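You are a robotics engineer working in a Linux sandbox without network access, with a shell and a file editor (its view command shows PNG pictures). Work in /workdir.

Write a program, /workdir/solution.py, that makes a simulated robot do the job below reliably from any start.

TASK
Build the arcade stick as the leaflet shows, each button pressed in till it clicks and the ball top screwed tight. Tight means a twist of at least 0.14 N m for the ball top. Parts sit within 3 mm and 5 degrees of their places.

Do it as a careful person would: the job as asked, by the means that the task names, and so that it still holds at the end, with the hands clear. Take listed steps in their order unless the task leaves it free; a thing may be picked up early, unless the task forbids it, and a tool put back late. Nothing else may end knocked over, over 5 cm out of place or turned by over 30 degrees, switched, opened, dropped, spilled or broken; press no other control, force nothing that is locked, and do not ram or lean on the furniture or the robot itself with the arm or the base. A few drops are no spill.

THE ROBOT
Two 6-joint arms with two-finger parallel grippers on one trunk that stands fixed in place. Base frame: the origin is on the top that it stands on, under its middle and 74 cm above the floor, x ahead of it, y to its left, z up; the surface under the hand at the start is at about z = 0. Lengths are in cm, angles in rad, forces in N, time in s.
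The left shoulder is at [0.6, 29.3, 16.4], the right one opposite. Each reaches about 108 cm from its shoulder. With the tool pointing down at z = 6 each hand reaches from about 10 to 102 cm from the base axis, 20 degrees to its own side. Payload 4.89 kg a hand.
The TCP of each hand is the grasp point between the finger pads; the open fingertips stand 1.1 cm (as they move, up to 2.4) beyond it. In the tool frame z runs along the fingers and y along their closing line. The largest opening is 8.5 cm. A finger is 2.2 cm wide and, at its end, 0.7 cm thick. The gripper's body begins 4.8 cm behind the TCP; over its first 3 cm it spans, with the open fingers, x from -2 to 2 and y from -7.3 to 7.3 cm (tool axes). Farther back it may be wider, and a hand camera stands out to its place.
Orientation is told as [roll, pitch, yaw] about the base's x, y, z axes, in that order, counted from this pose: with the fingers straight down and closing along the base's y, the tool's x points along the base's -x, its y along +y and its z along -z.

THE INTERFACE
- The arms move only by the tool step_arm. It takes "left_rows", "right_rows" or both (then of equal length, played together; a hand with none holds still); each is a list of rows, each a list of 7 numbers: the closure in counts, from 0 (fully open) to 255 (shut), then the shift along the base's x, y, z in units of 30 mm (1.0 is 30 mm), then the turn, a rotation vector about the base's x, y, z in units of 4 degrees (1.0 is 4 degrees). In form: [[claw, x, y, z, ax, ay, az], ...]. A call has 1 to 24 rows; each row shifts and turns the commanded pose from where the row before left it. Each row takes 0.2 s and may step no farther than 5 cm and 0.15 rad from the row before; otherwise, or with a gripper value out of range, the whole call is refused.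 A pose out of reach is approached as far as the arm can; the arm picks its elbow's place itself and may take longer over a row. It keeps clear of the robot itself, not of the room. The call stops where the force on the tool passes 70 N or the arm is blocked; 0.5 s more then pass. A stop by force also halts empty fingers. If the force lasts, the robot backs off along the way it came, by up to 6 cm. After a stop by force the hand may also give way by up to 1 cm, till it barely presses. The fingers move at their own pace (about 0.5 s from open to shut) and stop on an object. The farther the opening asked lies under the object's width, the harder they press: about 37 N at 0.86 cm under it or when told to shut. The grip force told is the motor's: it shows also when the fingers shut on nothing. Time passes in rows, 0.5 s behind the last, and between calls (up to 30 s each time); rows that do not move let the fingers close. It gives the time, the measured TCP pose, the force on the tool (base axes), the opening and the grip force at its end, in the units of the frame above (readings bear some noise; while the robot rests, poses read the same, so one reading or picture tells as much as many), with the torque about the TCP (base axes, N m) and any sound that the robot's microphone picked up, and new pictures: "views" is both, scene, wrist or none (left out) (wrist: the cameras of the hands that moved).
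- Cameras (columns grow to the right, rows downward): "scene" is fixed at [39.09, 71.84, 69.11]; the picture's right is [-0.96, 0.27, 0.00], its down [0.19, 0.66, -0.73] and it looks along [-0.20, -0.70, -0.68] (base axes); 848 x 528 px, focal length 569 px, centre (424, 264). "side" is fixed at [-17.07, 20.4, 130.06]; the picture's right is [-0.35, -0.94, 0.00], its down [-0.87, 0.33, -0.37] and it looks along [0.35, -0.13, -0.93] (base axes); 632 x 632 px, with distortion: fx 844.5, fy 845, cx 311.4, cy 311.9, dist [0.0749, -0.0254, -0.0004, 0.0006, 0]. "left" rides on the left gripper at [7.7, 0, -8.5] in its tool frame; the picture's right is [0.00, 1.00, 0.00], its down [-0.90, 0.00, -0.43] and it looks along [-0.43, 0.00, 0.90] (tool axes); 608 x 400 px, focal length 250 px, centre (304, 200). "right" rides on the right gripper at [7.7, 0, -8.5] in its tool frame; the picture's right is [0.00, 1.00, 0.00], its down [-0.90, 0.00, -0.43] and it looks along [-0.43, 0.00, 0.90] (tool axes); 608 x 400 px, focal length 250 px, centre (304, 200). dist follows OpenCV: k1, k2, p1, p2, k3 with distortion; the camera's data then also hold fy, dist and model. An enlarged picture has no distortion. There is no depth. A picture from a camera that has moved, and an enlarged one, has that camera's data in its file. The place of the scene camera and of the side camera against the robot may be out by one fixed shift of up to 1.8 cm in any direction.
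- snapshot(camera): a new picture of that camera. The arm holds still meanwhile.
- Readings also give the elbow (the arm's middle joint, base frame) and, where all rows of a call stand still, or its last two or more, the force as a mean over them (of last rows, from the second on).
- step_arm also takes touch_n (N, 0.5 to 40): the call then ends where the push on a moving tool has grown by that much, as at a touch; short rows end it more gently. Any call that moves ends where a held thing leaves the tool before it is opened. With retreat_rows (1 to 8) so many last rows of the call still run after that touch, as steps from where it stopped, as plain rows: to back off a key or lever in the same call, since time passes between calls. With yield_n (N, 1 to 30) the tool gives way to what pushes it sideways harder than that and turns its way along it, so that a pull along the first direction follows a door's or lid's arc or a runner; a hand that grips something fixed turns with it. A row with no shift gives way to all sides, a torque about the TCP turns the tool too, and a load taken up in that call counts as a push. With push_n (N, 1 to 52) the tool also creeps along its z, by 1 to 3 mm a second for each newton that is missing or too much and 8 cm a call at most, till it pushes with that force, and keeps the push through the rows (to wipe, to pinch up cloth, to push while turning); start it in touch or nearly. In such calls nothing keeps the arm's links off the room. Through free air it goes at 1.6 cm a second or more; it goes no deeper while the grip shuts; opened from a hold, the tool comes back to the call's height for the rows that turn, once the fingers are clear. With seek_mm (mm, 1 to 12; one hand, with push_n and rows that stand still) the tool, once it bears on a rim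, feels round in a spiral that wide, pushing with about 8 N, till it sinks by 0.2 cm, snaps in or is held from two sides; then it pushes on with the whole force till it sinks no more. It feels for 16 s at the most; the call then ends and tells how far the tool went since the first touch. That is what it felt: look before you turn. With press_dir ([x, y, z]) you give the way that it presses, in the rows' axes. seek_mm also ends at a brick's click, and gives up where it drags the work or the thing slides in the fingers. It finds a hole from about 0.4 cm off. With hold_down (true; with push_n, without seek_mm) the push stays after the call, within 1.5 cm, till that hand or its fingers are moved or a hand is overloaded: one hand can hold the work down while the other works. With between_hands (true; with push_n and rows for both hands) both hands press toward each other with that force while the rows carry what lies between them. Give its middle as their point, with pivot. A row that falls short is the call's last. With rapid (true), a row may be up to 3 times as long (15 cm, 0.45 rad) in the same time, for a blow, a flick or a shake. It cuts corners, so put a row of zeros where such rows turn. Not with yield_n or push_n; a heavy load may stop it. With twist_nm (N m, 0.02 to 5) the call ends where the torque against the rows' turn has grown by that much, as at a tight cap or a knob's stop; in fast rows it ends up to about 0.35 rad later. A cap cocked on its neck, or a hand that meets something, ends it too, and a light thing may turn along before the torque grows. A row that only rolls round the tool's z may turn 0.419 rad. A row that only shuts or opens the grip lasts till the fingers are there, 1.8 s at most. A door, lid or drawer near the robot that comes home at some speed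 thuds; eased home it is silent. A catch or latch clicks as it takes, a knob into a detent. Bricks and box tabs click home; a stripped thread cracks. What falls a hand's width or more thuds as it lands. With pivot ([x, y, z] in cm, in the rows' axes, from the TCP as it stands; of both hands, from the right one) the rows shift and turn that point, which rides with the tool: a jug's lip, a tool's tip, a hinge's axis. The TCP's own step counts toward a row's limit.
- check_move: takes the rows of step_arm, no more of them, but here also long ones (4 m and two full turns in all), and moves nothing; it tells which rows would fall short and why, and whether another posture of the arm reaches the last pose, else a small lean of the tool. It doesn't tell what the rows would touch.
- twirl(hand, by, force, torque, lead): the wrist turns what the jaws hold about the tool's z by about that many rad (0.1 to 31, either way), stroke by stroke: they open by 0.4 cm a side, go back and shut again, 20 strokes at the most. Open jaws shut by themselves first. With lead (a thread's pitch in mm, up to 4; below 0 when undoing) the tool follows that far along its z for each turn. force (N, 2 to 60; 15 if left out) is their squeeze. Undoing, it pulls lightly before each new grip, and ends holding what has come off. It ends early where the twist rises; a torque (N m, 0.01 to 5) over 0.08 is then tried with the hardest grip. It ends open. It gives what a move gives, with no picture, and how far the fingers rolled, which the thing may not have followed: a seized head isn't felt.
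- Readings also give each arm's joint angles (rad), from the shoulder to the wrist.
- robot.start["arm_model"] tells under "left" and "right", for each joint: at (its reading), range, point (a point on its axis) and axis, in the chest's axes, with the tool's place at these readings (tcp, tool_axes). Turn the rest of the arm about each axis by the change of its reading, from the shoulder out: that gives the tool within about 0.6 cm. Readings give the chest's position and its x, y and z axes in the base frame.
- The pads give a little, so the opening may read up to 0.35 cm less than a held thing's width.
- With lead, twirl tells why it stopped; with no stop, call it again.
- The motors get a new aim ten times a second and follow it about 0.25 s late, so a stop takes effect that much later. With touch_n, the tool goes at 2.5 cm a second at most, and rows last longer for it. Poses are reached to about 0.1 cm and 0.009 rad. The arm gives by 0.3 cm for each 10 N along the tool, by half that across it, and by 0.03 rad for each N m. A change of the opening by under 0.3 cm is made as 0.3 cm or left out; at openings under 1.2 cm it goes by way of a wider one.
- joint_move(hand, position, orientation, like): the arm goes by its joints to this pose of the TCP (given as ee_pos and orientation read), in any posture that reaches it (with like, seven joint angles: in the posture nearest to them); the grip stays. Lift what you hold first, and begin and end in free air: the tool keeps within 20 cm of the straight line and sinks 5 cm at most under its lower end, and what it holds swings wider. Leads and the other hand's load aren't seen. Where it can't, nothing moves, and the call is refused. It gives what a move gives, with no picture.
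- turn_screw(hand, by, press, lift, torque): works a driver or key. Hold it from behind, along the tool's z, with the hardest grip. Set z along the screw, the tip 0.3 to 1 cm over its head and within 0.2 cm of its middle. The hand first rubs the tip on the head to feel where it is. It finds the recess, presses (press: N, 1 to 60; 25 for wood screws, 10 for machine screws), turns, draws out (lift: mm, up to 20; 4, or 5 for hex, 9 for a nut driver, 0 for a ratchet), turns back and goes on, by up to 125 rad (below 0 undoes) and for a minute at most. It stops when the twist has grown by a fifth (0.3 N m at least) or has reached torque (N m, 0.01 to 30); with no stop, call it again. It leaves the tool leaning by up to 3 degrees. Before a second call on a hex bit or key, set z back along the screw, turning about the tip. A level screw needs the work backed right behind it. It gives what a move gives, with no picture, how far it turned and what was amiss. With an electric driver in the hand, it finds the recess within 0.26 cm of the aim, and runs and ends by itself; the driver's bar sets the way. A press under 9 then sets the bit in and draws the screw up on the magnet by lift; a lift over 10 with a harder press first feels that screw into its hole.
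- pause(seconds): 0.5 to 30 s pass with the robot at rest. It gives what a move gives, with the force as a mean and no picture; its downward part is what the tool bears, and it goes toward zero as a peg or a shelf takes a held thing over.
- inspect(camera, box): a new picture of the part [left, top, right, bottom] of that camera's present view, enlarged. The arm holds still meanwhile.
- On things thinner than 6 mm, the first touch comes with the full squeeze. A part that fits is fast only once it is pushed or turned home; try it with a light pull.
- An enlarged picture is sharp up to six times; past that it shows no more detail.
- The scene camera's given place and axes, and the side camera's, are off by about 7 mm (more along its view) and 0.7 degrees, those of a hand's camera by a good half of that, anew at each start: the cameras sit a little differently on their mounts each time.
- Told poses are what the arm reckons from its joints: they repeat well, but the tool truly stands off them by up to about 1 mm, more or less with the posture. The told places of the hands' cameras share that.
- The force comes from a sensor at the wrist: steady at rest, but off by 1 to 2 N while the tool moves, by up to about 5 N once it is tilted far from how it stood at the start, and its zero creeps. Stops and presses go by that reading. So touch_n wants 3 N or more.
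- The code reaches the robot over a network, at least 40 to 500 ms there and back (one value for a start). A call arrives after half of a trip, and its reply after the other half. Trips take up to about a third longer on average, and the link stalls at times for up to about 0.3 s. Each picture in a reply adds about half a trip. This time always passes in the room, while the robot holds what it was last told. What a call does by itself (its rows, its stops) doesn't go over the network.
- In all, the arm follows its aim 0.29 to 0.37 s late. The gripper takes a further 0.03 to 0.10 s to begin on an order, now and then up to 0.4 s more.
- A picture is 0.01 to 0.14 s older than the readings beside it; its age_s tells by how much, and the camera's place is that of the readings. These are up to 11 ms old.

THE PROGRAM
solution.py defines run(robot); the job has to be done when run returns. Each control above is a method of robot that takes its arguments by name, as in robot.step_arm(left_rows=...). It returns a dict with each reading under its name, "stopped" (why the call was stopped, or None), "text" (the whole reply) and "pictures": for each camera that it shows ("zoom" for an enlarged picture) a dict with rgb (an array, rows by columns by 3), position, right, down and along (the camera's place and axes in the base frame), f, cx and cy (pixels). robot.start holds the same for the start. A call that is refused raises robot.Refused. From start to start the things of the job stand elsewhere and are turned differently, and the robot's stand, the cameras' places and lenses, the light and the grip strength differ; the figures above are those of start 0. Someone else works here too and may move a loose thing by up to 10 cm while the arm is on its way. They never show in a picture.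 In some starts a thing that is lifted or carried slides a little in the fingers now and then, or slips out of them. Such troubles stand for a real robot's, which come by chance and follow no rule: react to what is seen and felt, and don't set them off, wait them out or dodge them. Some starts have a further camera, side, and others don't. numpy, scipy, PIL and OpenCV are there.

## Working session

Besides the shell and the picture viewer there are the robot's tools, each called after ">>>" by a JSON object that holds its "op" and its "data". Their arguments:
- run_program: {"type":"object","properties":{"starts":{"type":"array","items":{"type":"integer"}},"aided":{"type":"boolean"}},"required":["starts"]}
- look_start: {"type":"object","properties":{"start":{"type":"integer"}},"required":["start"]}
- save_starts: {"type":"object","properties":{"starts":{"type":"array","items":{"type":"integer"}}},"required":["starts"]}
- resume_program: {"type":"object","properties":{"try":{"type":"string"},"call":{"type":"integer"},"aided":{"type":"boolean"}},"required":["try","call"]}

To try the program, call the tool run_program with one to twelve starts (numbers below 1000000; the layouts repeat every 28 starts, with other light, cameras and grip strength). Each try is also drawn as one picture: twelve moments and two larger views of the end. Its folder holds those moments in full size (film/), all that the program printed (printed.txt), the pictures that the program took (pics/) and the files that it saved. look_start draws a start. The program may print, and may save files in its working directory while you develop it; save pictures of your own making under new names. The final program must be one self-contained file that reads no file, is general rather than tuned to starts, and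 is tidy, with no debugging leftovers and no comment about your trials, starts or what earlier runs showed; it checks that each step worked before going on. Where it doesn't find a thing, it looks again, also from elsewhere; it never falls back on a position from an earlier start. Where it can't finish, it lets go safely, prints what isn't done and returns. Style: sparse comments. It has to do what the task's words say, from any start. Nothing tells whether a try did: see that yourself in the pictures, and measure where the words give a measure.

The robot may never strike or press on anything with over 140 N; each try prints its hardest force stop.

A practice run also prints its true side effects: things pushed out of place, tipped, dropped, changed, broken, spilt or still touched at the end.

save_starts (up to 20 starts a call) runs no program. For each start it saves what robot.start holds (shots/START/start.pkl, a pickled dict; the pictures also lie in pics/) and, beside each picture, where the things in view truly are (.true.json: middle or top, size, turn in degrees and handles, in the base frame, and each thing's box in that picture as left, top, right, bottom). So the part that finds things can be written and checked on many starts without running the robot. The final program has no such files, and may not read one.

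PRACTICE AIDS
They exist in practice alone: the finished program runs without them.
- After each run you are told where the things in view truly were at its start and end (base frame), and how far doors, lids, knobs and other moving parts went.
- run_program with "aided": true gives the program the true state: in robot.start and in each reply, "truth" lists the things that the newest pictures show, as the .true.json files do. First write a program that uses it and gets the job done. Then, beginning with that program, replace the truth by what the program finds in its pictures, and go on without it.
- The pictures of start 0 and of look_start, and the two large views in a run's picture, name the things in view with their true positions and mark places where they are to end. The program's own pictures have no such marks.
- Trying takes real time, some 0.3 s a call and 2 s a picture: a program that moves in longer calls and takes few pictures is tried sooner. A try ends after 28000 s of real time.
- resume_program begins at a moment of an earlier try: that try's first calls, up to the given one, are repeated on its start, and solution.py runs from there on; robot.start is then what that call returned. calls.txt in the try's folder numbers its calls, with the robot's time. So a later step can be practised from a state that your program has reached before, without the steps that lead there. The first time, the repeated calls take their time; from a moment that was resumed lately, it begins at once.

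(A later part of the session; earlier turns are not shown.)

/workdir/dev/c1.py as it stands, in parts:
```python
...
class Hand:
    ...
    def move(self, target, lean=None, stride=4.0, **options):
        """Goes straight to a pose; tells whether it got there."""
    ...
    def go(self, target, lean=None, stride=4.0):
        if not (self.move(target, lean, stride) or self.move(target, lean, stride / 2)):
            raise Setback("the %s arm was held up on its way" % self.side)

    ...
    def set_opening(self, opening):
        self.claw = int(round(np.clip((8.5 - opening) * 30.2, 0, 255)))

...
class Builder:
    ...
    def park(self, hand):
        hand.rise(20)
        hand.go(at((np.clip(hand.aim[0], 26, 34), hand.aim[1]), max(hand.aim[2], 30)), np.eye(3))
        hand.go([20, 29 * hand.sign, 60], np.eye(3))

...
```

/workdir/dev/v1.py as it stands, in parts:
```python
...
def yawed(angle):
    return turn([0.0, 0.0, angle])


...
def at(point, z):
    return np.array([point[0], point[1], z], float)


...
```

```bash
cd /workdir && cat dev/c1.py && cat runs/008_start0/log.txt | cut -c1-260 | tail -60
```

```text
# ---------------------------------------------------------------- the hands

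class Setback(Exception):
    """A step did not work out."""


class Hand:
    def __init__(self, robot, side):
        self.robot, self.side = robot, side
        self.sign = 1 if side == "left" else -1
        self.base = np.array(robot.start["arm_model"][side]["point"][0][:2], float)
        self.mount = np.zeros(6)
        self.calibrated = False
        self.claw = 0
        self.note(robot.start)
        self.aim, self.lean = self.position, self.measured_lean
        first = View(robot.start["pictures"][side], self.mount, None, self.opening)
        self.lens, self.f, self.size = self.tool.relative(first.told), first.f, np.array(first.rgb.shape[1::-1])

    def note(self, reply):
        self.reply = reply
        self.position = np.array(reply[self.side + "_ee_pos"], float)
        self.measured_lean = Rotation.from_euler("xyz", reply[self.side + "_orientation"]).as_matrix()
        self.opening = float(reply[self.side + "_width"])
        self.force = np.array(reply[self.side + "_force"], float)
        return reply

    @property
    def tool(self):
        return Pose(self.position, self.measured_lean @ TOOL_DOWN)

    @property
    def yaw(self):
        return Pose(self.aim, self.lean).yaw

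    def resync(self):
        self.aim, self.lean = self.position, self.measured_lean

    def rows_to(self, target, lean, stride):
        shift = np.asarray(target, float) - self.aim
        spin = Rotation.from_matrix(lean @ self.lean.T).as_rotvec()
        count = max(1, int(np.ceil(max(np.linalg.norm(shift) / stride, np.linalg.norm(spin) / 0.14))))
        return [[self.claw] + (shift / count / 3).tolist() + (spin / count / np.radians(4)).tolist()] * count

    def play(self, rows, **options):
        """Plays rows; tells why they stopped, or None."""
        self.heard = ""
        for first in range(0, len(rows), 24):
            reply = self.note(self.robot.step_arm(**{self.side + "_rows": rows[first:first + 24]}, **options))
            self.heard += " ".join(text for text in reply["text"].splitlines() if text.startswith("heard"))
            if reply["stopped"]:
                return reply["stopped"]
        return None

    def move(self, target, lean=None, stride=4.0, **options):
        """Goes straight to a pose; tells whether it got there."""
        target, lean = np.asarray(target, float), self.lean if lean is None else lean
        stopped = self.play(self.rows_to(target, lean, stride), **options)
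        miss = self.position - target
        far = np.linalg.norm(miss) > 0.25
        self.aim = self.position if stopped or far else target + 0.6 * miss
        askew = Rotation.from_matrix(self.measured_lean @ lean.T).magnitude() > 0.015
        self.lean = self.measured_lean if askew else lean
        return not stopped and np.linalg.norm(miss) < 0.6

    def go(self, target, lean=None, stride=4.0):
        if not (self.move(target, lean, stride) or self.move(target, lean, stride / 2)):
            raise Setback("the %s arm was held up on its way" % self.side)

    def lower(self, z, force=5.0, stride=0.3, over=None):
        """Goes down until it touches; tells whether it reached that height."""
        return self.move(at(self.aim if over is None else over, z), stride=stride, touch_n=force)

    def rise(self, z):
        if self.aim[2] < z:
            self.move(at(self.aim, z), stride=2.0)

    def travel(self, target, lean=None, clear=0.0):
        """Goes up to the clear height, across and down."""
        self.rise(clear)
        if target[2] < clear and np.linalg.norm(target[:2] - self.aim[:2]) > 0.5:
            self.go(at(target, clear), lean)
        self.go(target, lean)

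    def set_opening(self, opening):
        self.claw = int(round(np.clip((8.5 - opening) * 30.2, 0, 255)))

    def grip(self, opening):
        self.set_opening(opening)
        self.play([[self.claw, 0, 0, 0, 0, 0, 0]])

    def can_reach(self, point):
        return 24.5 < np.linalg.norm(point[:2] - self.base) < 95

    def look(self, points=None, margin=1.0):
        """A new picture: all of the view, or enlarged to show the points with a margin around them."""
        if points is None:
            picture = self.robot.snapshot(camera=self.side)["pictures"][self.side]
        else:
            local = self.tool.times(self.lens).times(Pose(self.mount[:3], turn(self.mount[3:]))).into(
                np.reshape(points, (-1, 3)))
            depth = np.maximum(local[:, 2:], 3.0)
            low, high = (self.size / 2 + self.f * (local[:, :2] + m) / depth for m in (-margin, margin))
            low, high = low.min(0), high.max(0)
            span = self.size * np.clip(((high - low) / self.size).max(), 1 / 6, 0.95)
            corner = np.clip((low + high - span) / 2, 0, self.size - span)
            box = np.round([*corner, *(corner + span)]).astype(int).tolist()
            picture = self.robot.inspect(camera=self.side, box=box)["pictures"]["zoom"]
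        return View(picture, self.mount, self.tool, self.opening)


# ---------------------------------------------------------------- the job

TIGHT = (1.0, 1.0, 0.0, 0.0, 0.0, 0.03)


class Builder:
    def __init__(self, robot):
        self.robot = robot
        self.hands = [Hand(robot, "left"), Hand(robot, "right")]
        self.hand = None
        self.case = None
        self.done = []
        self.places = {}

    def park(self, hand):
        hand.rise(20)
        hand.go(at((np.clip(hand.aim[0], 26, 34), hand.aim[1]), max(hand.aim[2], 30)), np.eye(3))
        hand.go([20, 29 * hand.sign, 60], np.eye(3))

    def use(self, hand):
        if hand is not self.hand:
            self.park(self.hands[hand is self.hands[0]])
            self.hand = hand
            if hand.aim[2] > 45:
                hand.go([30, 15 * hand.sign, 36], np.eye(3))
        if not hand.calibrated:
            self.calibrate()

    def hand_for(self, point):
        for hand in [self.hand] + self.hands:
            if hand.can_reach(point):
                return hand
        return max(self.hands, key=lambda hand: np.linalg.norm(point[:2] - hand.base))

    def view_from(self, point, z, yaw=0.0):
        """Brings the camera over a point, with the hand at that height."""
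        lean = yawed(yaw)
        target = at(point, z) + lean @ [7.7 - 0.2 * (z + 8.5 - point[2]), 0, 0]
        target[0] = min(target[0], 37.0)
        away = target[:2] - self.hand.base
        target[:2] = self.hand.base + unit(away) * np.clip(np.linalg.norm(away), 25, 92)
        self.hand.travel(target, lean, min(z, 14))

    # ---- the case

    def find_case(self):
        first = self.case.origin if self.case else np.array([25.0, 0.0, PANEL_Z])
        for shift, yaw in ((0, 0.0), (-14, 0.5), (14, -0.5), (0, 1.2)):
            self.view_from(first + [0, shift, 0], 26, yaw)
            view = self.hand.look()
            fit = search_case(view, self.done)
            if fit.quality > 0.45 and fit.count > 150:
                self.case = Pose(at(view.on_plane(view.project(fit.pose.origin), PANEL_Z), PANEL_Z), yawed(fit.pose.yaw))
                return view
        raise Setback("the case was not found")

    def calibrate(self):
        """Works out how the camera really sits on the hand, from the panel seen from several sides."""
        hand = self.hand
        hand.set_opening(8.5)
        for _ in range(3):
            self.find_case()
            middle, shots = self.case.out([1.0, 0.5, 0]), []
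            for shift, z, yaw in ((5, 19, 0.0), (0, 13, -1.4), (-4, 12, 0.0), (0, 13, 1.4)):
                self.view_from(middle + [0, shift, 0], z, yaw)
                view = hand.look(self.case.out([[9, 3, 0], [9, -3, 0], [0, 6.5, 0], [0, -4, 0], [-8, 0, 0]]))
                fit = fit_case(view, self.case, self.done, [1, 1, 1, 0.02, 0.02, 0.03], 1.3)
                if fit.quality > 0.45:
                    shots.append((view, fit.matches))
            if len(shots) < 4:
                continue

            def misfit(values):
                case = Pose(at(values[6:8], PANEL_Z), yawed(values[8]))
                errors = [values[:3] * 0.05, values[3:6] * 5]
                for view, (local, pixels, normals, weight) in shots:
                    view.remount(values[:6])
                    offsets = ((view.project(case.out(local)) - pixels) * normals).sum(1)
                    errors.append(offsets * weight / view.scale(case.origin))
                return np.concatenate(errors)

            guess = np.r_[hand.mount, self.case.origin[:2], self.case.yaw]
            best = least_squares(misfit, guess, loss="soft_l1", f_scale=0.03, x_scale="jac")
            self.rms = np.sqrt(np.mean(best.fun ** 2))
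            if self.rms < 0.05:
                hand.mount, hand.calibrated = best.x[:6], True
                self.case = Pose(at(best.x[6:8], PANEL_Z), yawed(best.x[8]))
                return
        raise Setback("the %s camera could not be calibrated" % hand.side)

    def follow_case(self, view):
        """Updates the case's pose from a close picture; tells whether it was found near its last place."""
        for search in (0.0, 1.0):
            fit = fit_case(view, self.case, self.done, [0.5, 0.5, 0.02, 0, 0, 0.01 + 0.04 * search], search)
            if fit.quality > 0.55 and fit.count > 60:
                self.case = fit.pose
                return True
        return False

    # ---- finding and taking a part

    def note_places(self, view):
        for part in PARTS:
            if part not in self.done:
                for score, point in spot(view, part, self.case, count=1):
                    self.places.setdefault(part, point)

    def identify(self, view, part, middle):
        shape = part.shape
        supports = {WASHER: (1.6, TRAY_Z, 0.0), BALL: (0.7, TRAY_Z, 0.0)}.get(shape, (TRAY_Z, 0.0))
        fits = []
        for z in supports:
            point = view.on_plane(view.project(middle), z + 0.7 * shape.height)
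            fits.append(fit_part(view, shape, standing(point, z), [1, 1, 0, 0, 0, 0], 1.2))
        fit = max(fits, key=lambda f: f.quality + 0.1 * (f is fits[0]))
        if fit.quality < 0.55 or not has_colour(view, part, fit.pose):
            return None
        if shape is BALL:
            rival = fit_part(view, LARGE, standing(fit.pose.origin, TRAY_Z), [1, 1, 0.3, 0, 0, 0], 1.2)
            if rival.quality > fit.quality - 0.15:
                return None
        return fit.pose

    def locate(self, part):
        hand = self.hand
        last = self.places.get(part)
        stations = ([(last, 16)] if last is not None else []) + [
            (np.array([26.0, self.case.origin[1] + shift, 2.0]), 26) for shift in (22, -22, 0)]
        for point, z in stations:
            self.view_from(point, z)
            view = hand.look()
            for score, middle in spot(view, part, self.case):
                pose = self.identify(hand.look(middle, 3.0), part, middle)
                if pose:
                    self.places[part] = pose.origin
                    return pose
        raise Setback("the %s was not found" % part.name)

    def grip_yaw(self, part, pose, opening):
        """The turn of the hand that keeps the fingers clearest of what stands around."""
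        tips = pose.origin[2] + part.shape.tips_at
        best = []
        for yaw in np.arange(-1.5, 1.51, 0.15):
            room = 0.7
            for height, depth, thick in ((0, 1.1, 0.75), (1.0, 1.0, 1.5), (3.3, 2.0, 2.6)):
                corners = [(x, side * (opening / 2 + y), 0) for x in (-depth, 0, depth) for y in (0, thick)
                           for side in (-1, 1)]
                corners = pose.origin + np.array(corners) @ yawed(yaw).T
                if tips + height < PANEL_Z + 0.2:
                    room = min(room, (np.abs(self.case.into(corners)[:, :2]) - [13, 8.5]).max(1).min())
                for other, place in self.places.items():
                    if other is not part and other not in self.done and tips + height < 1.0 + max(other.shape.height, 1.2):
                        room = min(room, np.linalg.norm(corners[:, :2] - place[:2], axis=1).min() - other.shape.width / 2)
            best.append((room - 0.15 * abs(yaw), yaw))
        return max(best)[1]

    def take(self, part):
        """Picks the part up; gives its pose in the tool's frame."""
        shape = part.shape
        if part in self.places:
            self.use(self.hand_for(self.places[part]))
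        pose = self.locate(part)
        self.use(self.hand_for(pose.origin))
        hand, opening = self.hand, shape.width + 0.9
        lean = yawed(self.grip_yaw(part, pose, opening))
        hand.set_opening(opening)
        hand.travel(at(pose.origin, 5.8 + tip_reach(opening)), lean, 13)
        view = hand.look(pose.out([[0, 0, 0], [0, 0, shape.height]]), shape.width / 2 + 0.8)
        fit = fit_part(view, shape, pose, [0.5, 0.5, 0, 0, 0, 0], 0.8)
        if fit.quality < 0.5:
            raise Setback("the %s is not where it was" % part.name)
        pose = fit.pose
        hand.go(at(pose.origin, hand.aim[2] - 0.6))
        if not hand.lower(pose.origin[2] + shape.tips_at + tip_reach(shape.width), stride=0.5, over=pose.origin):
            raise Setback("the fingers met something beside the %s" % part.name)
        hand.grip(shape.width - 1.0)
        if abs(hand.opening - shape.width) > 0.4:
            hand.grip(opening)
            raise Setback("the grip missed the %s" % part.name)
        held = hand.tool.relative(pose)
        held.origin[1] = 0.0
        hand.rise(hand.aim[2] + 10.0 - pose.origin[2])
        return held

    # ---- fitting a part

    def check_hold(self, part, held):
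        """Measures how the part sits between the fingers."""
        hand, shape = self.hand, part.shape
        if hand.opening < shape.width - 0.45:
            raise Setback("the %s slipped out of the fingers" % part.name)
        pose = hand.tool.times(held)
        view = hand.look(pose.out([[0, 0, 0], [0, 0, shape.height]]), shape.width / 2 + 0.5)
        fit = fit_part(view, shape, pose, [0.2, 0.1, 0.05, 0.0, 0.02, 0.0], 0.4, hand.tool.axes)
        if fit.quality < 0.45:
            raise Setback("the %s is not seen in the fingers" % part.name)
        return hand.tool.relative(fit.pose)

    def bring(self, held, foot):
        """Where the TCP goes to bring the held part's foot to a point."""
        return foot - self.hand.tool.axes @ held.origin

    def line_up(self, part, held, entry):
        """Brings the part's foot just over its place, whose mouth lies at that height."""
        hand = self.hand
        for _ in range(3):
            place = self.case.out(at(part.place, 0))
            aside = hand.lean @ [1.5, 0, 0]
            hand.travel(self.bring(held, at(place + aside, max(entry + 1.2, 7.7))), clear=self.bring(held, 10 * UP)[2])
            held = self.check_hold(part, held)
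            view = hand.look(place, 4.2)
            view.covers = [(part.shape, hand.tool.times(held))]
            if self.follow_case(view):
                place = self.case.out(at(part.place, 0))
                hand.go(self.bring(held, at(place, max(entry + 0.9, 6.6))))
                return held, place
            self.find_case()
        raise Setback("the place of the %s was not found" % part.name)

    def slide_on(self, part, held, entry, depth):
        """Lowers the part into or onto its place until its foot is at that depth."""
        hand = self.hand
        for attempt in range(4):
            held, place = self.line_up(part, held, entry)
            target = self.bring(held, at(place, depth))
            hand.go(self.bring(held, at(place, entry + 0.4)))
            if hand.lower(target[2], 8.0, 0.15, target) or hand.position[2] < target[2] + 0.2:
                return held
            hand.rise(self.bring(held, (entry + 1.2) * UP)[2])
        raise Setback("the %s would not go into place" % part.name)

    def press(self, part):
        hand = self.hand
        place = self.case.out(at(part.place, 0))
        home = SEAT_Z + part.shape.height + tip_reach(0)
        hand.rise(home + 2.2)
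        hand.grip(0)
        for force in (20, 32, 40):
            hand.lower(home - 1.5, force, 0.2, place)
            if "snap" in hand.heard:
                hand.rise(home + 3)
                return
        hand.rise(home + 3)
        raise Setback("the %s did not click" % part.name)

    def fit(self, part):
        held = self.take(part)
        hand, shape = self.hand, part.shape
        if part in BUTTONS:
            self.slide_on(part, held, PANEL_Z, 4.45)
            hand.grip(shape.width + 0.7)
            self.press(part)
        elif shape is BALL:
            self.screw(part, held)
        else:
            self.slide_on(part, held, SHAFT_TOP, PANEL_Z + 0.1 - min(shape.tips_at, 0))
            hand.grip(shape.width + 0.8)
        hand.rise(14)
        self.done.append(part)

    def screw(self, part, held):
        hand = self.hand
        held, place = self.line_up(part, held, SHAFT_TOP)
        hand.lower(self.bring(held, 7.4 * UP)[2], 5, 0.1, self.bring(held, place))
        for _ in range(3):
            hand.note(self.robot.twirl(hand=hand.side, by=31, force=15, torque=0.2, lead=1.0))
            if "20 strokes" not in hand.reply["text"] and hand.reply["stopped"]:
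                break
        hand.resync()
        hand.set_opening(4.4)

    def build(self):
        self.use(self.hands[1])
        for shift in (22, -22):
            self.view_from(np.array([26.0, self.case.origin[1] + shift, 2.0]), 26)
            self.note_places(self.hand.look())
        for part in PARTS:
            for attempt in range(3):
                try:
                    self.fit(part)
                    break
                except Setback as setback:
                    print(setback)
                    if "into place" in str(setback) or "seen in" in str(setback):
                        return
            else:
                return


def run(robot):
    Builder(robot).build()
 13   21  < calibrate None [ 0.22 -0.04  0.23  0.59 -0.02  0.18] rms 0.019 P([26.95  6.85  5.2 ] ax[0.0, -0.0, 1.0] yaw-91.0) TRUE [26.9, 6.9, 4.3] tilt 0 z[0.0, 8.6] yaw -91.0
 18   34  > fit small white button
 18   34   > take small white button
 18   34    > locate small white button
 21   42     fit v9 P([31.02 29.99  0.4 ] ax[0.0, -0.0, 1.0] yaw-0.0) q0.86 n276 d [-0.27 -0.11 -0.  ]
 21   42     fit v9 P([31.09 29.99  0.  ] ax[0.0, -0.0, 1.0] yaw0.0) q0.79 n276 d [-0.28 -0.12  0.  ]
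 21   42    < locate P([31.02 29.99  0.4 ] ax[0.0, -0.0, 1.0] yaw-0.0) TRUE [31.0, 30.0, 1.9] tilt 0 z[0.4, 3.5] yaw -90.0
 21   42    > grip_yaw small white button
 21   42    < grip_yaw -0.00 
 24   47    fit v10 P([31.07 29.99  0.4 ] ax[-0.0, 0.0, 1.0] yaw-0.0) q0.75 n275 d [ 0.05 -0.01  0.  ]
 26   51    step_arm {'touch_n': 5.0} [31.13, 29.98, 4.61] F [0.1, -0.4, 0.7] w 3.55 g 0.0 []
 28   54   < take P([0.09 0.   4.22] ax[-0.004, -0.002, -1.0] yaw179.9) 
 28   54   > slide_on small white button
 28   54    > line_up small white button
 31   59     > check_hold small white button
 32   59      fit v11 P([34.35  8.15  7.74] ax[0.001, -0.0, 1.0] yaw0.0) q0.72 n274 d [ 0.06 -0.03 -0.01]
 32   59     < check_hold P([ 0.02 -0.03  4.23] ax[-0.001, -0.002, -1.0] yaw179.9) TRUE [34.3, 8.2, 9.3] tilt 0 z[7.7, 10.8] yaw -90.0
 33   59     fit v12 P([26.95  6.83  5.2 ] ax[0.0, -0.0, 1.0] yaw-91.0) q1.00 n157 d [ 0.   -0.02 -0.  ]
 34   61    < line_up (P([ 0.02 -0.03  4.23] ax[-0.001, -0.002, -1.0] yaw179.9), [32.77  8.13  5.2 ]) 
 36   65    step_arm {'touch_n': 8.0} [32.83, 8.22, 8.71] F [0.3, -0.3, 0.4] w 2.65 g 31.9 []
 36   65   < slide_on P([ 0.02 -0.03  4.23] ax[-0.001, -0.002, -1.0] yaw179.9) 
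 37   66   > press small white button
 40   73    step_arm {'touch_n': 20} [32.84, 8.25, 8.48] F [0.2, -0.2, 1.9] w 0.0 g 27.1 ['heard: snap', 'stopped in row 16 (right hand): touch']
 42   76  < fit None TRUE [32.8, 8.2, 4.6] tilt 0 z[3.0, 6.1] yaw -89.0
 42   76  > fit small teal button
 42   76   > take small teal button
 42   76    > locate small teal button
 45   79     fit v14 P([23.36 37.9   0.4 ] ax[-0.0, 0.0, 1.0] yaw0.0) q0.95 n266 d [ 0.31  0.02 -0.  ]
 45   79     fit v14 P([23.43 37.9   0.  ] ax[0.0, 0.0, 1.0] yaw-0.0) q0.92 n266 d [0.3  0.02 0.  ]
 45   79    < locate P([23.36 37.9   0.4 ] ax[-0.0, 0.0, 1.0] yaw0.0) TRUE [23.3, 37.9, 1.9] tilt 0 z[0.4, 3.5] yaw -88.0
 45   79    > grip_yaw small teal button
 45   79    < grip_yaw -0.00 
 47   83    step_arm {} [23.38, 37.87, 10.53] F [0.2, -0.1, 0.4] w 3.59 g 0.1 ['right hand out of reach, approached as far as the arm can: row 2 (row 2: the arm would meet the other arm; short by 2.5 cm and 0.0 rad)']
 48   84    step_arm {} [23.38, 37.87, 10.54] F [0.3, -0.4, 0.5] w 3.59 g 0.0 ['right hand out of reach, approached as far as the arm can: row 1 (row 1: the arm would meet the other arm; short by 1.2 cm and 0.0 rad)']
 48   84    SETBACK the right arm was held up on its way
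 48   84   SETBACK the right arm was held up on its way
 48   84  > fit small teal button
 48   84   > take small teal button
 48   84    > locate small teal button
 52   87     fit v16 P([23.34 37.9   0.4 ] ax[-0.0, 0.0, 1.0] yaw0.0) q0.95 n265 d [ 0.34 -0.   -0.  ]
 52   87     fit v16 P([23.41 37.9   0.  ] ax[0.0, -0.0, 1.0] yaw-0.0) q0.92 n265 d [ 0.33 -0.01  0.  ]
 52   87    < locate P([23.34 37.9   0.4 ] ax[-0.0, 0.0, 1.0] yaw0.0) TRUE [23.3, 37.9, 1.9] tilt 0 z[0.4, 3.5] yaw -88.0
 52   87    > grip_yaw small teal button
 52   87    < grip_yaw -0.00 
 54   91    step_arm {} [23.33, 37.87, 10.56] F [0.0, -0.6, 0.6] w 3.59 g 0.0 ['right hand out of reach, approached as far as the arm can: row 2 (row 2: the arm would meet the other arm; short by 2.5 cm and 0.0 rad)']
 55   92    step_arm {} [23.34, 37.86, 10.57] F [-0.2, -0.5, 0.7] w 3.59 g 0.1 ['right hand out of reach, approached as far as the arm can: row 1 (row 1: the arm would meet the other arm; short by 1.2 cm and 0.0 rad)']
 55   92    SETBACK the right arm was held up on its way
 55   92   SETBACK the right arm was held up on its way
 55   92  > fit small teal button
 55   92   > take small teal button
 55   92    > locate small teal button
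 59   95     fit v18 P([23.34 37.89  0.4 ] ax[-0.0, 0.0, 1.0] yaw0.0) q0.94 n265 d [ 0.22  0.11 -0.  ]
 59   95     fit v18 P([23.41 37.89  0.  ] ax[0.0, -0.0, 1.0] yaw0.0) q0.87 n265 d [0.21 0.11 0.  ]
 59   95    < locate P([23.34 37.89  0.4 ] ax[-0.0, 0.0, 1.0] yaw0.0) TRUE [23.3, 37.9, 1.9] tilt 0 z[0.4, 3.5] yaw -88.0
 59   95    > grip_yaw small teal button
 59   95    < grip_yaw -0.00 
 61   99    step_arm {} [23.3, 37.92, 10.5] F [0.3, -0.7, 0.4] w 3.59 g 0.0 ['right hand out of reach, approached as far as the arm can: row 2 (row 2: the arm would meet the other arm; short by 2.5 cm and 0.0 rad)']
 62  100    step_arm {} [23.3, 37.92, 10.52] F [0.1, -0.7, 0.4] w 3.59 g 0.1 ['right hand out of reach, approached as far as the arm can: row 1 (row 1: the arm would meet the other arm; short by 1.2 cm and 0.0 rad)']
 62  100    SETBACK the right arm was held up on its way
 62  100   SETBACK the right arm was held up on its way
```

```bash
cd /workdir && ls runs/008_start0 runs/008_start0/film && python3 - <<'E'
import pickle
s=pickle.load(open('shots/0/start.pkl','rb'))
print(s.keys())
import pprint
pprint.pprint(s['arm_model'])
E
```

```text
runs/008_start0:
calls.txt
film
film.png
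log.txt
pics
printed.txt
solution.py
v001.pkl
v001.png
v002.pkl
v002.png
v003.pkl
v003.png
v004.pkl
v004.png
v005.pkl
v005.png
v006.pkl
v006.png
v007.pkl
v007.png
v008.pkl
v008.png
v009.pkl
v009.png
v010.pkl
v010.png
v011.pkl
v011.png
v012.pkl
v012.png
v013.pkl
v013.png
v014.pkl
v014.png
v015.pkl
v015.png
v016.pkl
v016.png
v017.pkl
v017.png
v018.pkl
v018.png

runs/008_start0/film:
00_0s.png
01_13s.png
02_18s.png
03_33s.png
04_42s.png
05_52s.png
06_58s.png
07_73s.png
08_79s.png
09_90s.png
10_95s.png
11_101s.png
dict_keys(['stopped', 'text', 't', 'left_ee_pos', 'left_orientation', 'left_force', 'left_torque', 'left_width', 'left_gripper_force', 'left_joint angles', 'left_elbow', 'right_ee_pos', 'right_orientation', 'right_force', 'right_torque', 'right_width', 'right_gripper_force', 'right_joint angles', 'right_elbow', 'chest position', 'chest axes', 'pictures', 'arm_model'])
{'left': {'at': [0.40387, -0.25604, 0.0, 1.75057, 1.49453, 1.5708, 0.40387],
          'axis': [[0.0, 0.0, -1.0],
                   [0.3931, 0.9195, 0.0],
                   [0.0, 0.0, 0.0],
                   [0.3931, 0.9195, 0.0],
                   [-0.3931, -0.9195, 0.0],
                   [0.9195, -0.3931, 0.0001],
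                   [-0.0001, 0.0001, 1.0]],
          'point': [[6.0, 42.0, 0.0],
                    [0.58, 29.31, 0.0],
                    [0.58, 29.31, 0.0],
                    [-4.17, 45.59, 41.12],
                    [31.77, 30.22, 44.11],
                    [26.77, 18.55, 44.11],
                    [35.97, 14.62, 34.11]],
          'range': [[-2.96706, 2.96706],
                    [-1.65806, 1.95477],
                    [0.0, 0.0],
                    [0.03491, 2.86234],
                    [-1.15192, 4.76475],
                    [-2.96706, 2.96706],
                    [-3.05433, 3.05433]],
          'slides': [False, False, False, False, False, False, False],
          'tcp': [35.97, 14.62, 19.9],
          'tool_axes': [[-1.0, 0.0001, -0.0001],
                        [0.0001, 1.0, -0.0001],
                        [0.0001, -0.0001, -1.0]]},
 'right': {'at': [0.44698, -0.20228, 0.0, 1.74358, 1.5413, 1.57027, 0.44733],
           'axis': [[0.0, 0.0, 1.0],
                    [-0.4323, 0.9017, 0.0],
                    [0.0, 0.0, 0.0],
                    [-0.4323, 0.9017, 0.0],
                    [0.4323, -0.9017, 0.0],
                    [-0.9017, -0.4323, 0.0],
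                    [-0.0002, 0.0005, -1.0]],
           'point': [[6.0, -42.0, 0.0],
                     [0.03, -29.56, 0.0],
                     [0.03, -29.56, 0.0],
                     [-2.0, -45.06, 41.64],
                     [33.33, -28.12, 42.8],
                     [27.84, -16.67, 42.8],
                     [36.85, -12.34, 32.8]],
           'range': [[-2.96706, 2.96706],
                     [-1.65806, 1.95477],
                     [0.0, 0.0],
                     [0.03491, 2.86234],
                     [-1.15192, 4.76475],
                     [-2.96706, 2.96706],
                     [-3.05433, 3.05433]],
           'slides': [False, False, False, False, False, False, False],
           'tcp': [36.85, -12.34, 18.59],
           'tool_axes': [[-1.0, 0.0003, 0.0002],
                         [0.0003, 1.0, 0.0005],
                         [-0.0002, 0.0005, -1.0]]}}
```

View /workdir/start0/pics/000_scene.png

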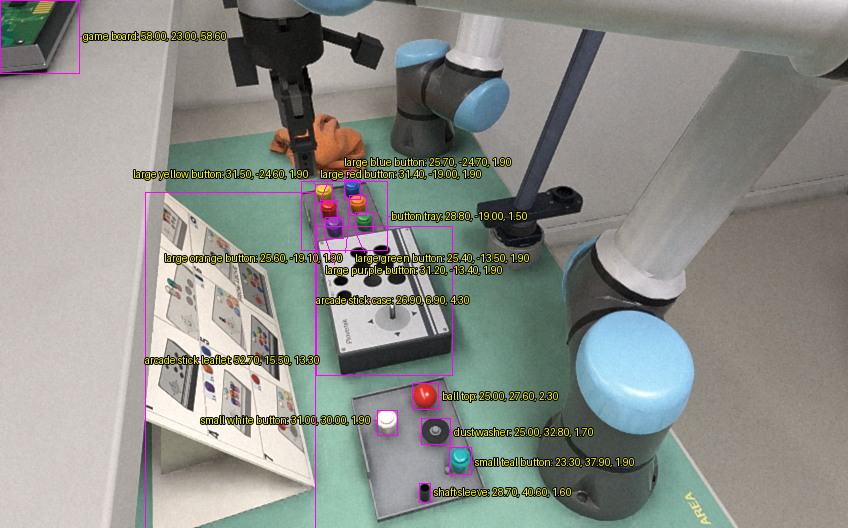

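View /workdir/runs/008_start0/film/11_101s.png

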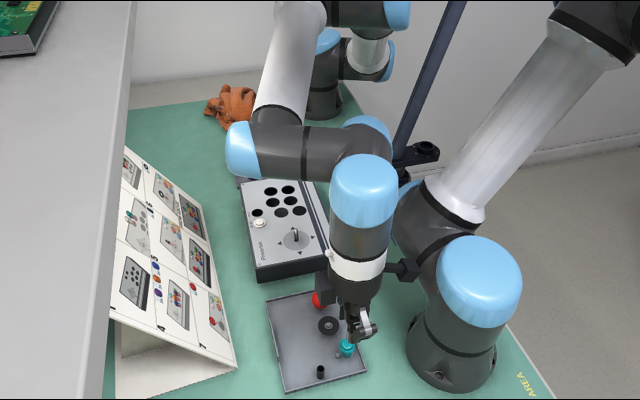

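```bash
cd /workdir && cat dev/base.py && cat dev/tools.py && cat dev/mont.py && python3 - <<'E'
import json,glob,numpy as np
names=None
rows=[]
for s in range(28):
    T={}
    for f in glob.glob(f'shots/{s}/pics/*.true.json'):
        d=json.load(open(f))
        for t in (d if isinstance(d,list) else d.get('things',d)):
            T[t['name']]=t
    def c(n): 
        return np.round(T[n]['centre'][:2]).astype(int).tolist() if n in T else None
    print(s,'case',c('arcade stick case'),T.get('arcade stick case',{}).get('yaw'),'W',c('small white button'),'T',c('small teal button'),'S',c('shaft sleeve'),'D',c('dust washer'),'B',c('ball top'),'btray',c('button tray'))
E
```

```text
import numpy as np, cv2, pickle
from scipy.spatial.transform import Rotation as Rot
R0=np.diag([-1.,1.,-1.])
def rpy(o): return Rot.from_euler('xyz',o).as_matrix()
def counts(w): return int(round(np.clip((8.5-w)/8.5*257,0,255)))
def tip(w): return np.interp(w,[0,1.2,2.2,3.2,4.2,5.2,6.5,8.5],[2.4,2.43,2.4,2.34,2.22,2.05,1.77,1.07])
class Arm:
    def __init__(s,robot,name):
        s.r=robot; s.n=name; s.read(robot.start); s.claw=0
    def read(s,o):
        s.o=o; n=s.n
        s.p=np.array(o[n+'_ee_pos'],float); s.R=rpy(o[n+'_orientation']); s.w=o[n+'_width']; s.f=np.array(o[n+'_force']); return o
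    def step(s,rows,**kw):
        while rows:
            o=s.read(s.r.step_arm(**{s.n+'_rows':[[float(x) for x in r] for r in rows[:24]]},**kw)); rows=rows[24:]
            if o['stopped']: break
        return o
    def go(s,p,R=None,step=4.0,claw=None,**kw):
        if claw is not None: s.claw=claw
        p=np.array(p,float); R=s.R if R is None else R
        d=p-s.p; rv=Rot.from_matrix(R@s.R.T).as_rotvec()
        n=max(1,int(np.ceil(max(np.linalg.norm(d)/step,np.linalg.norm(rv)/0.14))))
        o=s.step([[s.claw,*(d/n/3),*(rv/n/np.radians(4))] for _ in range(n)],**kw)
        if o['stopped'] and 'touch_n' not in kw: print('STOP',o['stopped'])
        return o
    def fine(s,p,R=None):
        R=s.R if R is None else R
        s.go(p,R)
        for i in range(4):
            if np.linalg.norm(s.p-p)<0.025: break
            s.go(p,R)
    def grip(s,claw):
        s.claw=claw; return s.step([[claw,0,0,0,0,0,0]])
    def say(s,t):
        o=s.o; n=s.n
        extra=[l for l in o['text'].split('\n') if not l.startswith(('left_','right_','chest','t:','left joints','right joints'))]
        print(t,s.p,o[n+'_orientation'],'F',s.f,'T',o[n+'_torque'],'w',s.w,o[n+'_gripper_force'],[e[:200] for e in extra])
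def save(name,pic):
    pickle.dump(pic,open(name+'.pkl','wb')); cv2.imwrite(name+'.png',pic['rgb'][...,::-1])
def project(pic,P):
    d=np.asarray(P,float)-pic['position']; z=d@pic['along']
    return np.stack([pic['cx']+pic['f']*(d@pic['right'])/z,pic['cy']+pic['f']*(d@pic['down'])/z],-1)
def zoom(robot,cam,pic,P,w,name):
    u,v=project(pic,P); h=w*400/608
    b=[int(round(x)) for x in (u-w/2,v-h/2,u+w/2,v+h/2)]
    try:
        o=robot.inspect(camera=cam,box=b); save(name,o['pictures']['zoom']); return o
    except robot.Refused as e: print(name,e)
def shot(robot,cam,name,box=(184,180,424,338)):
    o=robot.inspect(camera=cam,box=list(box)); save(name,o['pictures']['zoom']); return o
def truth(o,n):
    for t in o.get('truth',[]):
        if t['name']==n: print('   truth',n,t['centre'],t['yaw'],t['tilt'],t['foot_top_z'])
CAM=np.array([7.7,0,-8.5]); AL=np.array([-0.43,0,0.903])
def aim(P,R,dist):
    M=R@R0
    return np.array(P)-M@AL*dist-M@CAM
I=np.eye(3)
import sys, json, glob, pickle, os; sys.path.insert(0,'/workdir/dev')
from mont import mont
np.set_printoptions(precision=3,suppress=True,linewidth=170)
CAMT=Pose(np.array([7.7,0,-8.5]),np.stack([[0,1,0],[-0.903,0,-0.43],[-0.43,0,0.903]],1))
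def mkview(pic,mount=np.zeros(6),opening=8.5):
    if isinstance(pic,str):
        if pic.endswith('.pkl'): pic=pickle.load(open(pic,'rb'))
        else:
            j=json.load(open(pic[:-4]+'.json')); j['rgb']=cv2.imread(pic)[...,::-1].copy(); pic=j
    v=View(pic,mount,None,opening)
    A=v.told.axes@CAMT.axes.T
    v.tool=Pose(v.told.origin-A@CAMT.origin,A)
    return v
def draw(view,edges=None,fit=None,sc=1.0,im=None,col=(0,0,255)):
    if im is None:
        im=cv2.resize(view.rgb[...,::-1],None,fx=sc,fy=sc,interpolation=cv2.INTER_CUBIC); im=(255*(im/255.)**0.75).astype(np.uint8)
    if edges is not None:
        for u in view.outline(*edges,False)[1]: cv2.circle(im,tuple(np.round((u+.5)*sc-.5).astype(int).tolist()),1,col,-1)
    if fit is not None and fit.matches is not None:
        for u,w in zip(view.project(fit.pose.out(fit.matches[0])),fit.matches[3]): cv2.circle(im,tuple(np.round((u+.5)*sc-.5).astype(int).tolist()),1,(0,255,0) if w>0.4 else (255,0,255),-1)
    return im
def truths(s):
    T={}
    for f in glob.glob(f'/workdir/shots/{s}/pics/*.true.json'):
        for t in json.load(open(f))['things']: T[t['name']]=t
    return T
import sys, cv2, numpy as np
def mont(files, out, cols=3, scale=1.0, labels=None):
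    ims=[]
    for i,f in enumerate(files):
        im=cv2.imread(f) if isinstance(f,str) else f
        if im is None: im=np.zeros((100,100,3),np.uint8)
        im=cv2.resize(im,None,fx=scale,fy=scale,interpolation=cv2.INTER_AREA if scale<1 else cv2.INTER_CUBIC)
        t=labels[i] if labels else (f[-28:] if isinstance(f,str) else str(i))
        cv2.putText(im,t,(3,14),0,0.45,(0,0,0),3);cv2.putText(im,t,(3,14),0,0.45,(0,255,255),1)
        ims.append(im)
    h=max(i.shape[0] for i in ims); w=max(i.shape[1] for i in ims)
    rows=(len(ims)+cols-1)//cols
    M=np.zeros((rows*h,cols*w,3),np.uint8)
    for i,im in enumerate(ims):
        r,c=divmod(i,cols); M[r*h:r*h+im.shape[0],c*w:c*w+im.shape[1]]=im
    cv2.imwrite(out,M)
if __name__=='__main__':
    mont(sys.argv[4:],sys.argv[1],int(sys.argv[2]),float(sys.argv[3]))
0 case [27, 7] -91.0 W [31, 30] T [23, 38] S [29, 41] D [25, 33] B [25, 28] btray [29, -19]
1 case [24, 4] -2.0 W [31, 30] T [29, 39] S [23, 39] D [25, 33] B [25, 28] btray [28, -19]
2 case [33, 6] 90.0 W [31, 30] T [31, 36] S [29, 41] D [25, 33] B [25, 28] btray [28, -19]
3 case [23, 4] 175.0 W [32, 28] T [32, 34] S [29, 38] D [26, 31] B [26, 26] btray [28, -19]
4 case [27, 8] -86.0 W [31, 30] T [32, 36] S [26, 39] D [26, 34] B [25, 29] btray [29, -19]
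5 case [25, 6] -102.0 W [31, 30] T [32, 37] S [25, 38] D [25, 33] B [25, 28] btray [28, -19]
6 case [27, 8] -99.0 W [31, 30] T [32, 40] S [27, 37] D [25, 33] B [25, 28] btray [28, -19]
7 case [23, 8] 178.0 W [31, 34] T [32, 39] S [25, 42] D [25, 37] B [26, 32] btray [28, -14]
8 case [24, 7] 73.0 W [31, 30] T [31, 36] S [26, 38] D [25, 33] B [25, 28] btray [28, -19]
9 case [23, 2] 147.0 W [31, 25] T [30, 32] S [25, 36] D [25, 28] B [25, 23] btray [28, -24]
10 case [24, -10] 9.0 W [31, 15] T [32, 22] S [22, 24] D [25, 18] B [25, 13] btray [28, -34]
11 case [26, 7] -76.0 W [31, 30] T [29, 38] S [25, 41] D [25, 33] B [25, 28] btray [28, -19]
12 case [23, 4] 159.0 W [32, 30] T [32, 34] S [22, 39] D [25, 32] B [26, 27] btray [28, -19]
13 case [26, -2] 24.0 W [31, 20] T [31, 26] S [32, 31] D [25, 23] B [25, 18] btray [29, -28]
14 case [30, 8] 93.0 W [32, 30] T [32, 36] S [27, 38] D [26, 32] B [26, 27] btray [28, -19]
15 case [28, -10] -84.0 W [32, 16] T [32, 26] S [29, 27] D [26, 19] B [26, 14] btray [28, -34]
16 case [29, 4] 97.0 W [31, 25] T [33, 32] S [30, 38] D [25, 28] B [25, 23] btray None
17 case [23, 7] 53.0 W [31, 30] T [33, 40] S [25, 38] D [25, 33] B [25, 28] btray [28, -19]
18 case [23, 6] 25.0 W [31, 30] T [31, 38] S [27, 40] D [25, 33] B [25, 28] btray [28, -19]
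19 case [24, 4] 13.0 W [32, 31] T [32, 40] S [26, 40] D [26, 33] B [27, 28] btray None
20 case [26, 6] 163.0 W [31, 30] T [32, 39] S [22, 39] D [25, 33] B [25, 28] btray [28, -19]
21 case [24, -3] 163.0 W [31, 20] T [33, 28] S [29, 33] D [25, 23] B [25, 18] btray [28, -29]
22 case [25, 8] -97.0 W [31, 30] T [30, 40] S [23, 40] D [25, 33] B [25, 28] btray [28, -19]
23 case [23, 7] -47.0 W [32, 30] T [33, 38] S [26, 38] D [26, 33] B [26, 28] btray None
24 case [31, -9] -96.0 W [31, 14] T [31, 20] S [26, 24] D [25, 17] B [26, 11] btray [28, -34]
25 case [25, 5] -95.0 W [32, 29] T [33, 40] S [22, 43] D [26, 32] B [26, 27] btray [28, -19]
26 case [26, -7] -85.0 W [31, 15] T [31, 21] S [28, 28] D [25, 18] B [25, 13] btray [28, -34]
27 case [28, -4] -82.0 W [31, 20] T [31, 26] S [23, 28] D [25, 23] B [25, 18] btray [28, -29]
```

```bash
cd /workdir && cat > dev/x1.py <<'E'

def run(robot):
    b=Builder(robot)
    for hi in (1,0):
        h=b.hands[hi]; o=b.hands[1-hi]
        b.park(o)
        if h.aim[2]>45: h.go([30,15*h.sign,36],np.eye(3))
        h.go([28,-25*h.sign,20],np.eye(3))
        h.set_opening(4)
        first=True
        for x in (18,21,24):
          for y in (30,38,44,50):
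            s=''
            for yaw in (-2.6,-2.1,-1.57,-1.0,-0.5,0,0.5,1.0,1.57,2.1,2.6):
                def row(a,la,c,lc):
                    return [h.claw]+((np.array(c)-a)/3).tolist()+(Rotation.from_matrix(lc@la.T).as_rotvec()/np.radians(4)).tolist()
                p1=np.array([x,-y*h.sign,14.]); p2=at(p1,3.9)
                r=robot.check_move(**{h.side+'_rows':[row(h.aim,h.lean,p1,yawed(yaw)),row(p1,yawed(yaw),p2,yawed(yaw))]})
                ok='every row is in reach' in str(r)
                if first or (not ok and x==24 and y==38 and yaw==0): print({k:v for k,v in r.items() if k!='pictures'}); first=False
                s+='o' if ok else 'x'
            print(h.side,x,y,s)
E
cat dev/v1.py dev/v2.py dev/c1.py dev/x1.py > solution.py
```

```text
(no output)
```

>>> {"op": "run_program", "data": {"starts": [0]}}

```text
start 0: the program ran to its end; ended at 124 s after 271 calls; force stops 0; side effects: none; picture: runs/009_start0/film.png
truly, at the start (base frame, cm): arcade stick case middle [26.9, 6.9, 4.3], turned -91.0 degrees; shaft sleeve middle [28.7, 40.6, 1.6], turned -168.0 degrees; dust washer middle [25.0, 32.8, 1.7], turned -90.0 degrees; large red button middle [31.4, -19.0, 1.9], turned -88.0 degrees; large yellow button middle [31.5, -24.6, 1.9], turned -88.0 degrees; large green button middle [25.4, -13.5, 1.9], turned -88.0 degrees; large blue button middle [25.7, -24.7, 1.9], turned -88.0 degrees; large orange button middle [25.6, -19.1, 1.9], turned -88.0 degrees; large purple button middle [31.2, -13.4, 1.9], turned -88.0 degrees; small white button middle [31.0, 30.0, 1.9], turned -90.0 degrees; small teal button middle [23.3, 37.9, 1.9], turned -88.0 degrees; ball top middle [25.0, 27.6, 2.3], turned -90.0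 degrees; game board middle [58.0, 23.0, 58.6], turned -90.0 degrees; arcade stick leaflet middle [52.7, 15.5, 13.3], turned -86.0 degrees; heat sink middle [58.0, 25.0, 58.5], turned -90.0 degrees; button tray middle [28.8, -19.0, 1.5], turned -88.0 degrees
truly, at the end (base frame, cm): arcade stick case middle [26.9, 6.9, 4.3], turned -91.0 degrees; shaft sleeve middle [28.7, 40.6, 1.6], turned -168.0 degrees; dust washer middle [25.0, 32.8, 1.7], turned -90.0 degrees; large red button middle [31.4, -19.0, 1.9], turned -88.0 degrees; large yellow button middle [31.5, -24.6, 1.9], turned -88.0 degrees; large green button middle [25.4, -13.5, 1.9], turned -88.0 degrees; large blue button middle [25.7, -24.7, 1.9], turned -88.0 degrees; large orange button middle [25.6, -19.1, 1.9], turned -88.0 degrees; large purple button middle [31.2, -13.4, 1.9], turned -88.0 degrees; small white button middle [31.0, 30.0, 1.9], turned -90.0 degrees; small teal button middle [23.3, 37.9, 1.9], turned -88.0 degrees; ball top middle [25.0, 27.6, 2.3], turned -90.0 degrees; button tray middle [28.8, -19.0, 1.5], turned -88.0 degrees; orange t-shirt middle [29.8, -43.0, 3.0], its own corners (two of the hem, then the upper outer ends) [[22.1, -41.0, 0.2], [28.8, -45.9, 0.5], [28.6, -51.6, 0.1], [24.3, -34.1, 0.1]], the middle of its top edge [39.6, -45.5, 0.9], 18% lying open
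{'stopped': None, 'text': 'right hand would fall short: row 1, 2 (row 1: the arm would meet the other arm; short by 4.5 cm and 0.942 rad; no clear posture reaches the last pose from here; it does with the tool turned by [0.454, 0.262, 0.0] rad about the base axes)', 'right hand would fall short': 'row 1, 2 (row 1: the arm would meet the other arm; short by 4.5 cm and 0.942 rad; no clear posture reaches the last pose from here; it does with the tool turned by [0.454, 0.262, 0.0] rad about the base axes)'}
right 18 30 xxxxxxxxxxx
right 18 38 xxxxxxxxxxx
right 18 44 xxxxxxxxxxx
right 18 50 xxxxxxxxxxx
right 21 30 xxxxxxxoxxo
right 21 38 xxxoxxxxxoo
right 21 44 xxxxxxxxxxx
right 21 50 xxxxxxxxxxx
right 24 30 xxoooxxoooo
right 24 38 xxooooooooo
right 24 44 xxoooxooooo
right 24 50 xxxxxxxxxxx
{'stopped': None, 'text': 'left hand would fall short: row 1, 2 (row 1: the arm would meet the other arm; short by 4.5 cm and 0.925 rad; no clear posture reaches the last pose from here; it does with the tool turned by [0.07, 0.262, 0.0] rad about the base axes)', 'left hand would fall short': 'row 1, 2 (row 1: the arm would meet the other arm; short by 4.5 cm and 0.925 rad; no clear posture reaches the last pose from here; it does with the tool turned by [0.07, 0.262, 0.0] rad about the base axes)'}
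left 18 30 xxxxxxxxxxx
left 18 38 xxxxxxxxxxx
left 18 44 xxxxxxxxxxx
left 18 50 xxxxxxxxxxx
left 21 30 oxxoxxxxxxx
left 21 38 ooxxxxxoxxx
left 21 44 xxxxxxxxxxx
left 21 50 xxxxxxxxxxx
left 24 30 ooooxxoooxx
left 24 38 oooooooooxx
left 24 44 oooooooooxx
left 24 50 xxxxxxxxxxx
```

```bash
cd /workdir && python3 dev/mont.py view/m.png 3 0.55 shots/{1,5,10,15,20,25}/pics/000_scene.png && ls shots/*/pics/*side.png | wc -l && python3 dev/mont.py view/m2.png 3 0.6 $(ls shots/*/pics/*side.png | head -6)
```

```text
28
```

View /workdir/view/m.png

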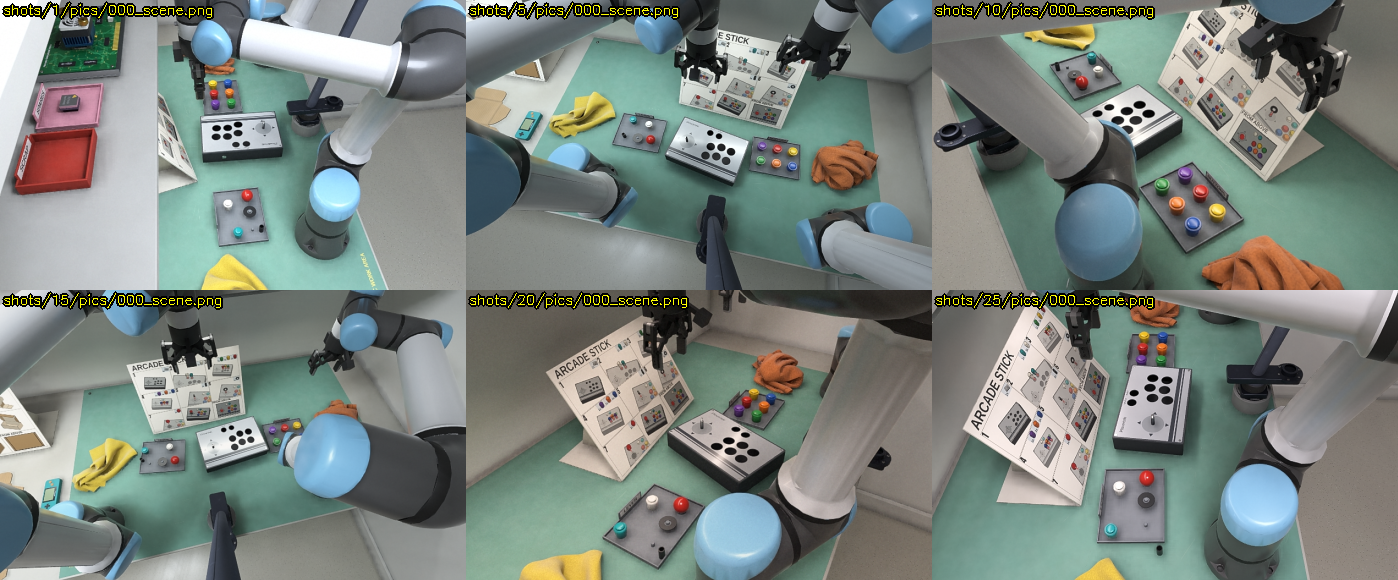

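View /workdir/view/m2.png

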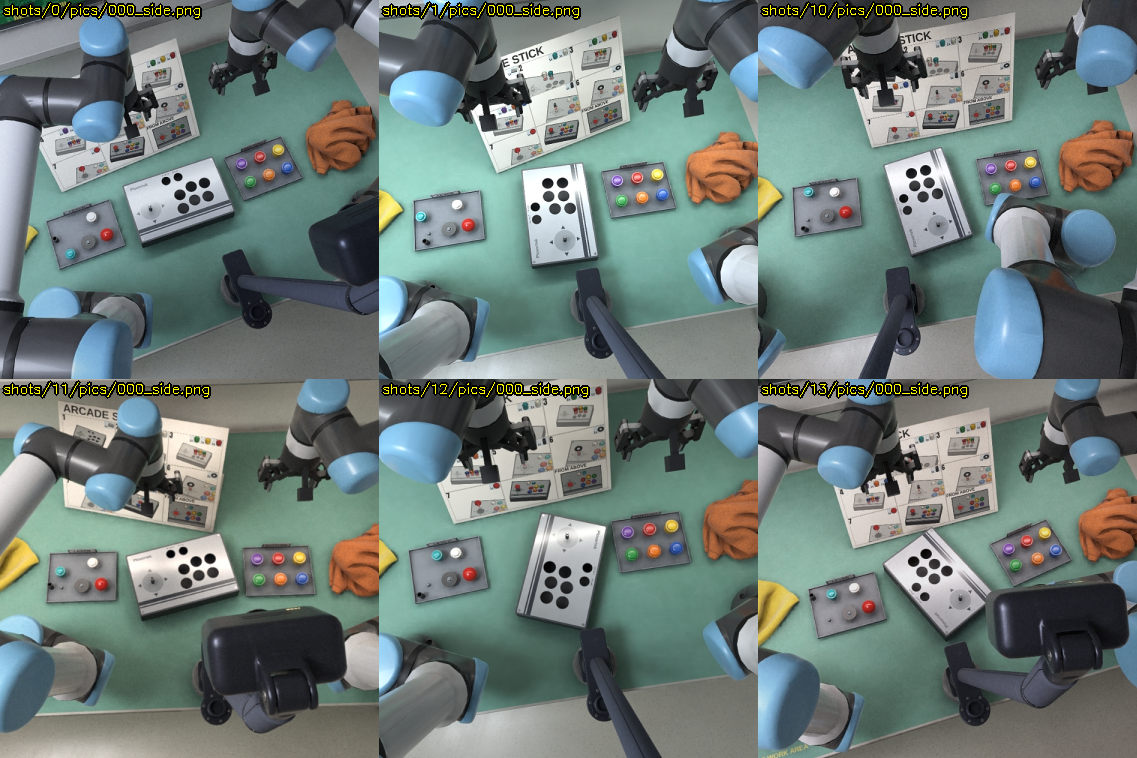

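```bash
cd /workdir && cat > dev/x1.py <<'E'

def run(robot):
    b=Builder(robot)
    h=b.hands[1]; o=b.hands[0]
    b.park(o)
    h.set_opening(4)
    for park in ((14,26,62),(8,24,62),(3,24,62),(8,25,76)):
        h.go([32,-15,36],np.eye(3))
        ok=o.move(park,yawed(-0.6))
        print(park,ok,o.position,o.reply['left_joint angles'],o.reply['left_elbow'])
        h.go([30,25,20],np.eye(3))
        for x in (18,20,22):
          s=''
          for y in (30,38,44):
            for yaw in (-2.1,-1.57,-1.0,0,1.0,1.57,2.1,2.6):
                def row(a,la,c,lc):
                    return [h.claw]+((np.array(c)-a)/3).tolist()+(Rotation.from_matrix(lc@la.T).as_rotvec()/np.radians(4)).tolist()
                p0=np.array([30,y,14.]); p1=np.array([x,y,14.]); p2=at(p1,3.9); L=yawed(yaw)
                r=robot.check_move(**{h.side+'_rows':[row(h.aim,h.lean,p0,L),row(p0,L,p1,L),row(p1,L,p2,L)]})
                ok='every row is in reach' in str(r)
                s+='o' if ok else 'x'
            s+=' '
          print(x,s)
E
cat dev/v1.py dev/v2.py dev/c1.py dev/x1.py > solution.py
```

```text
(no output)
```

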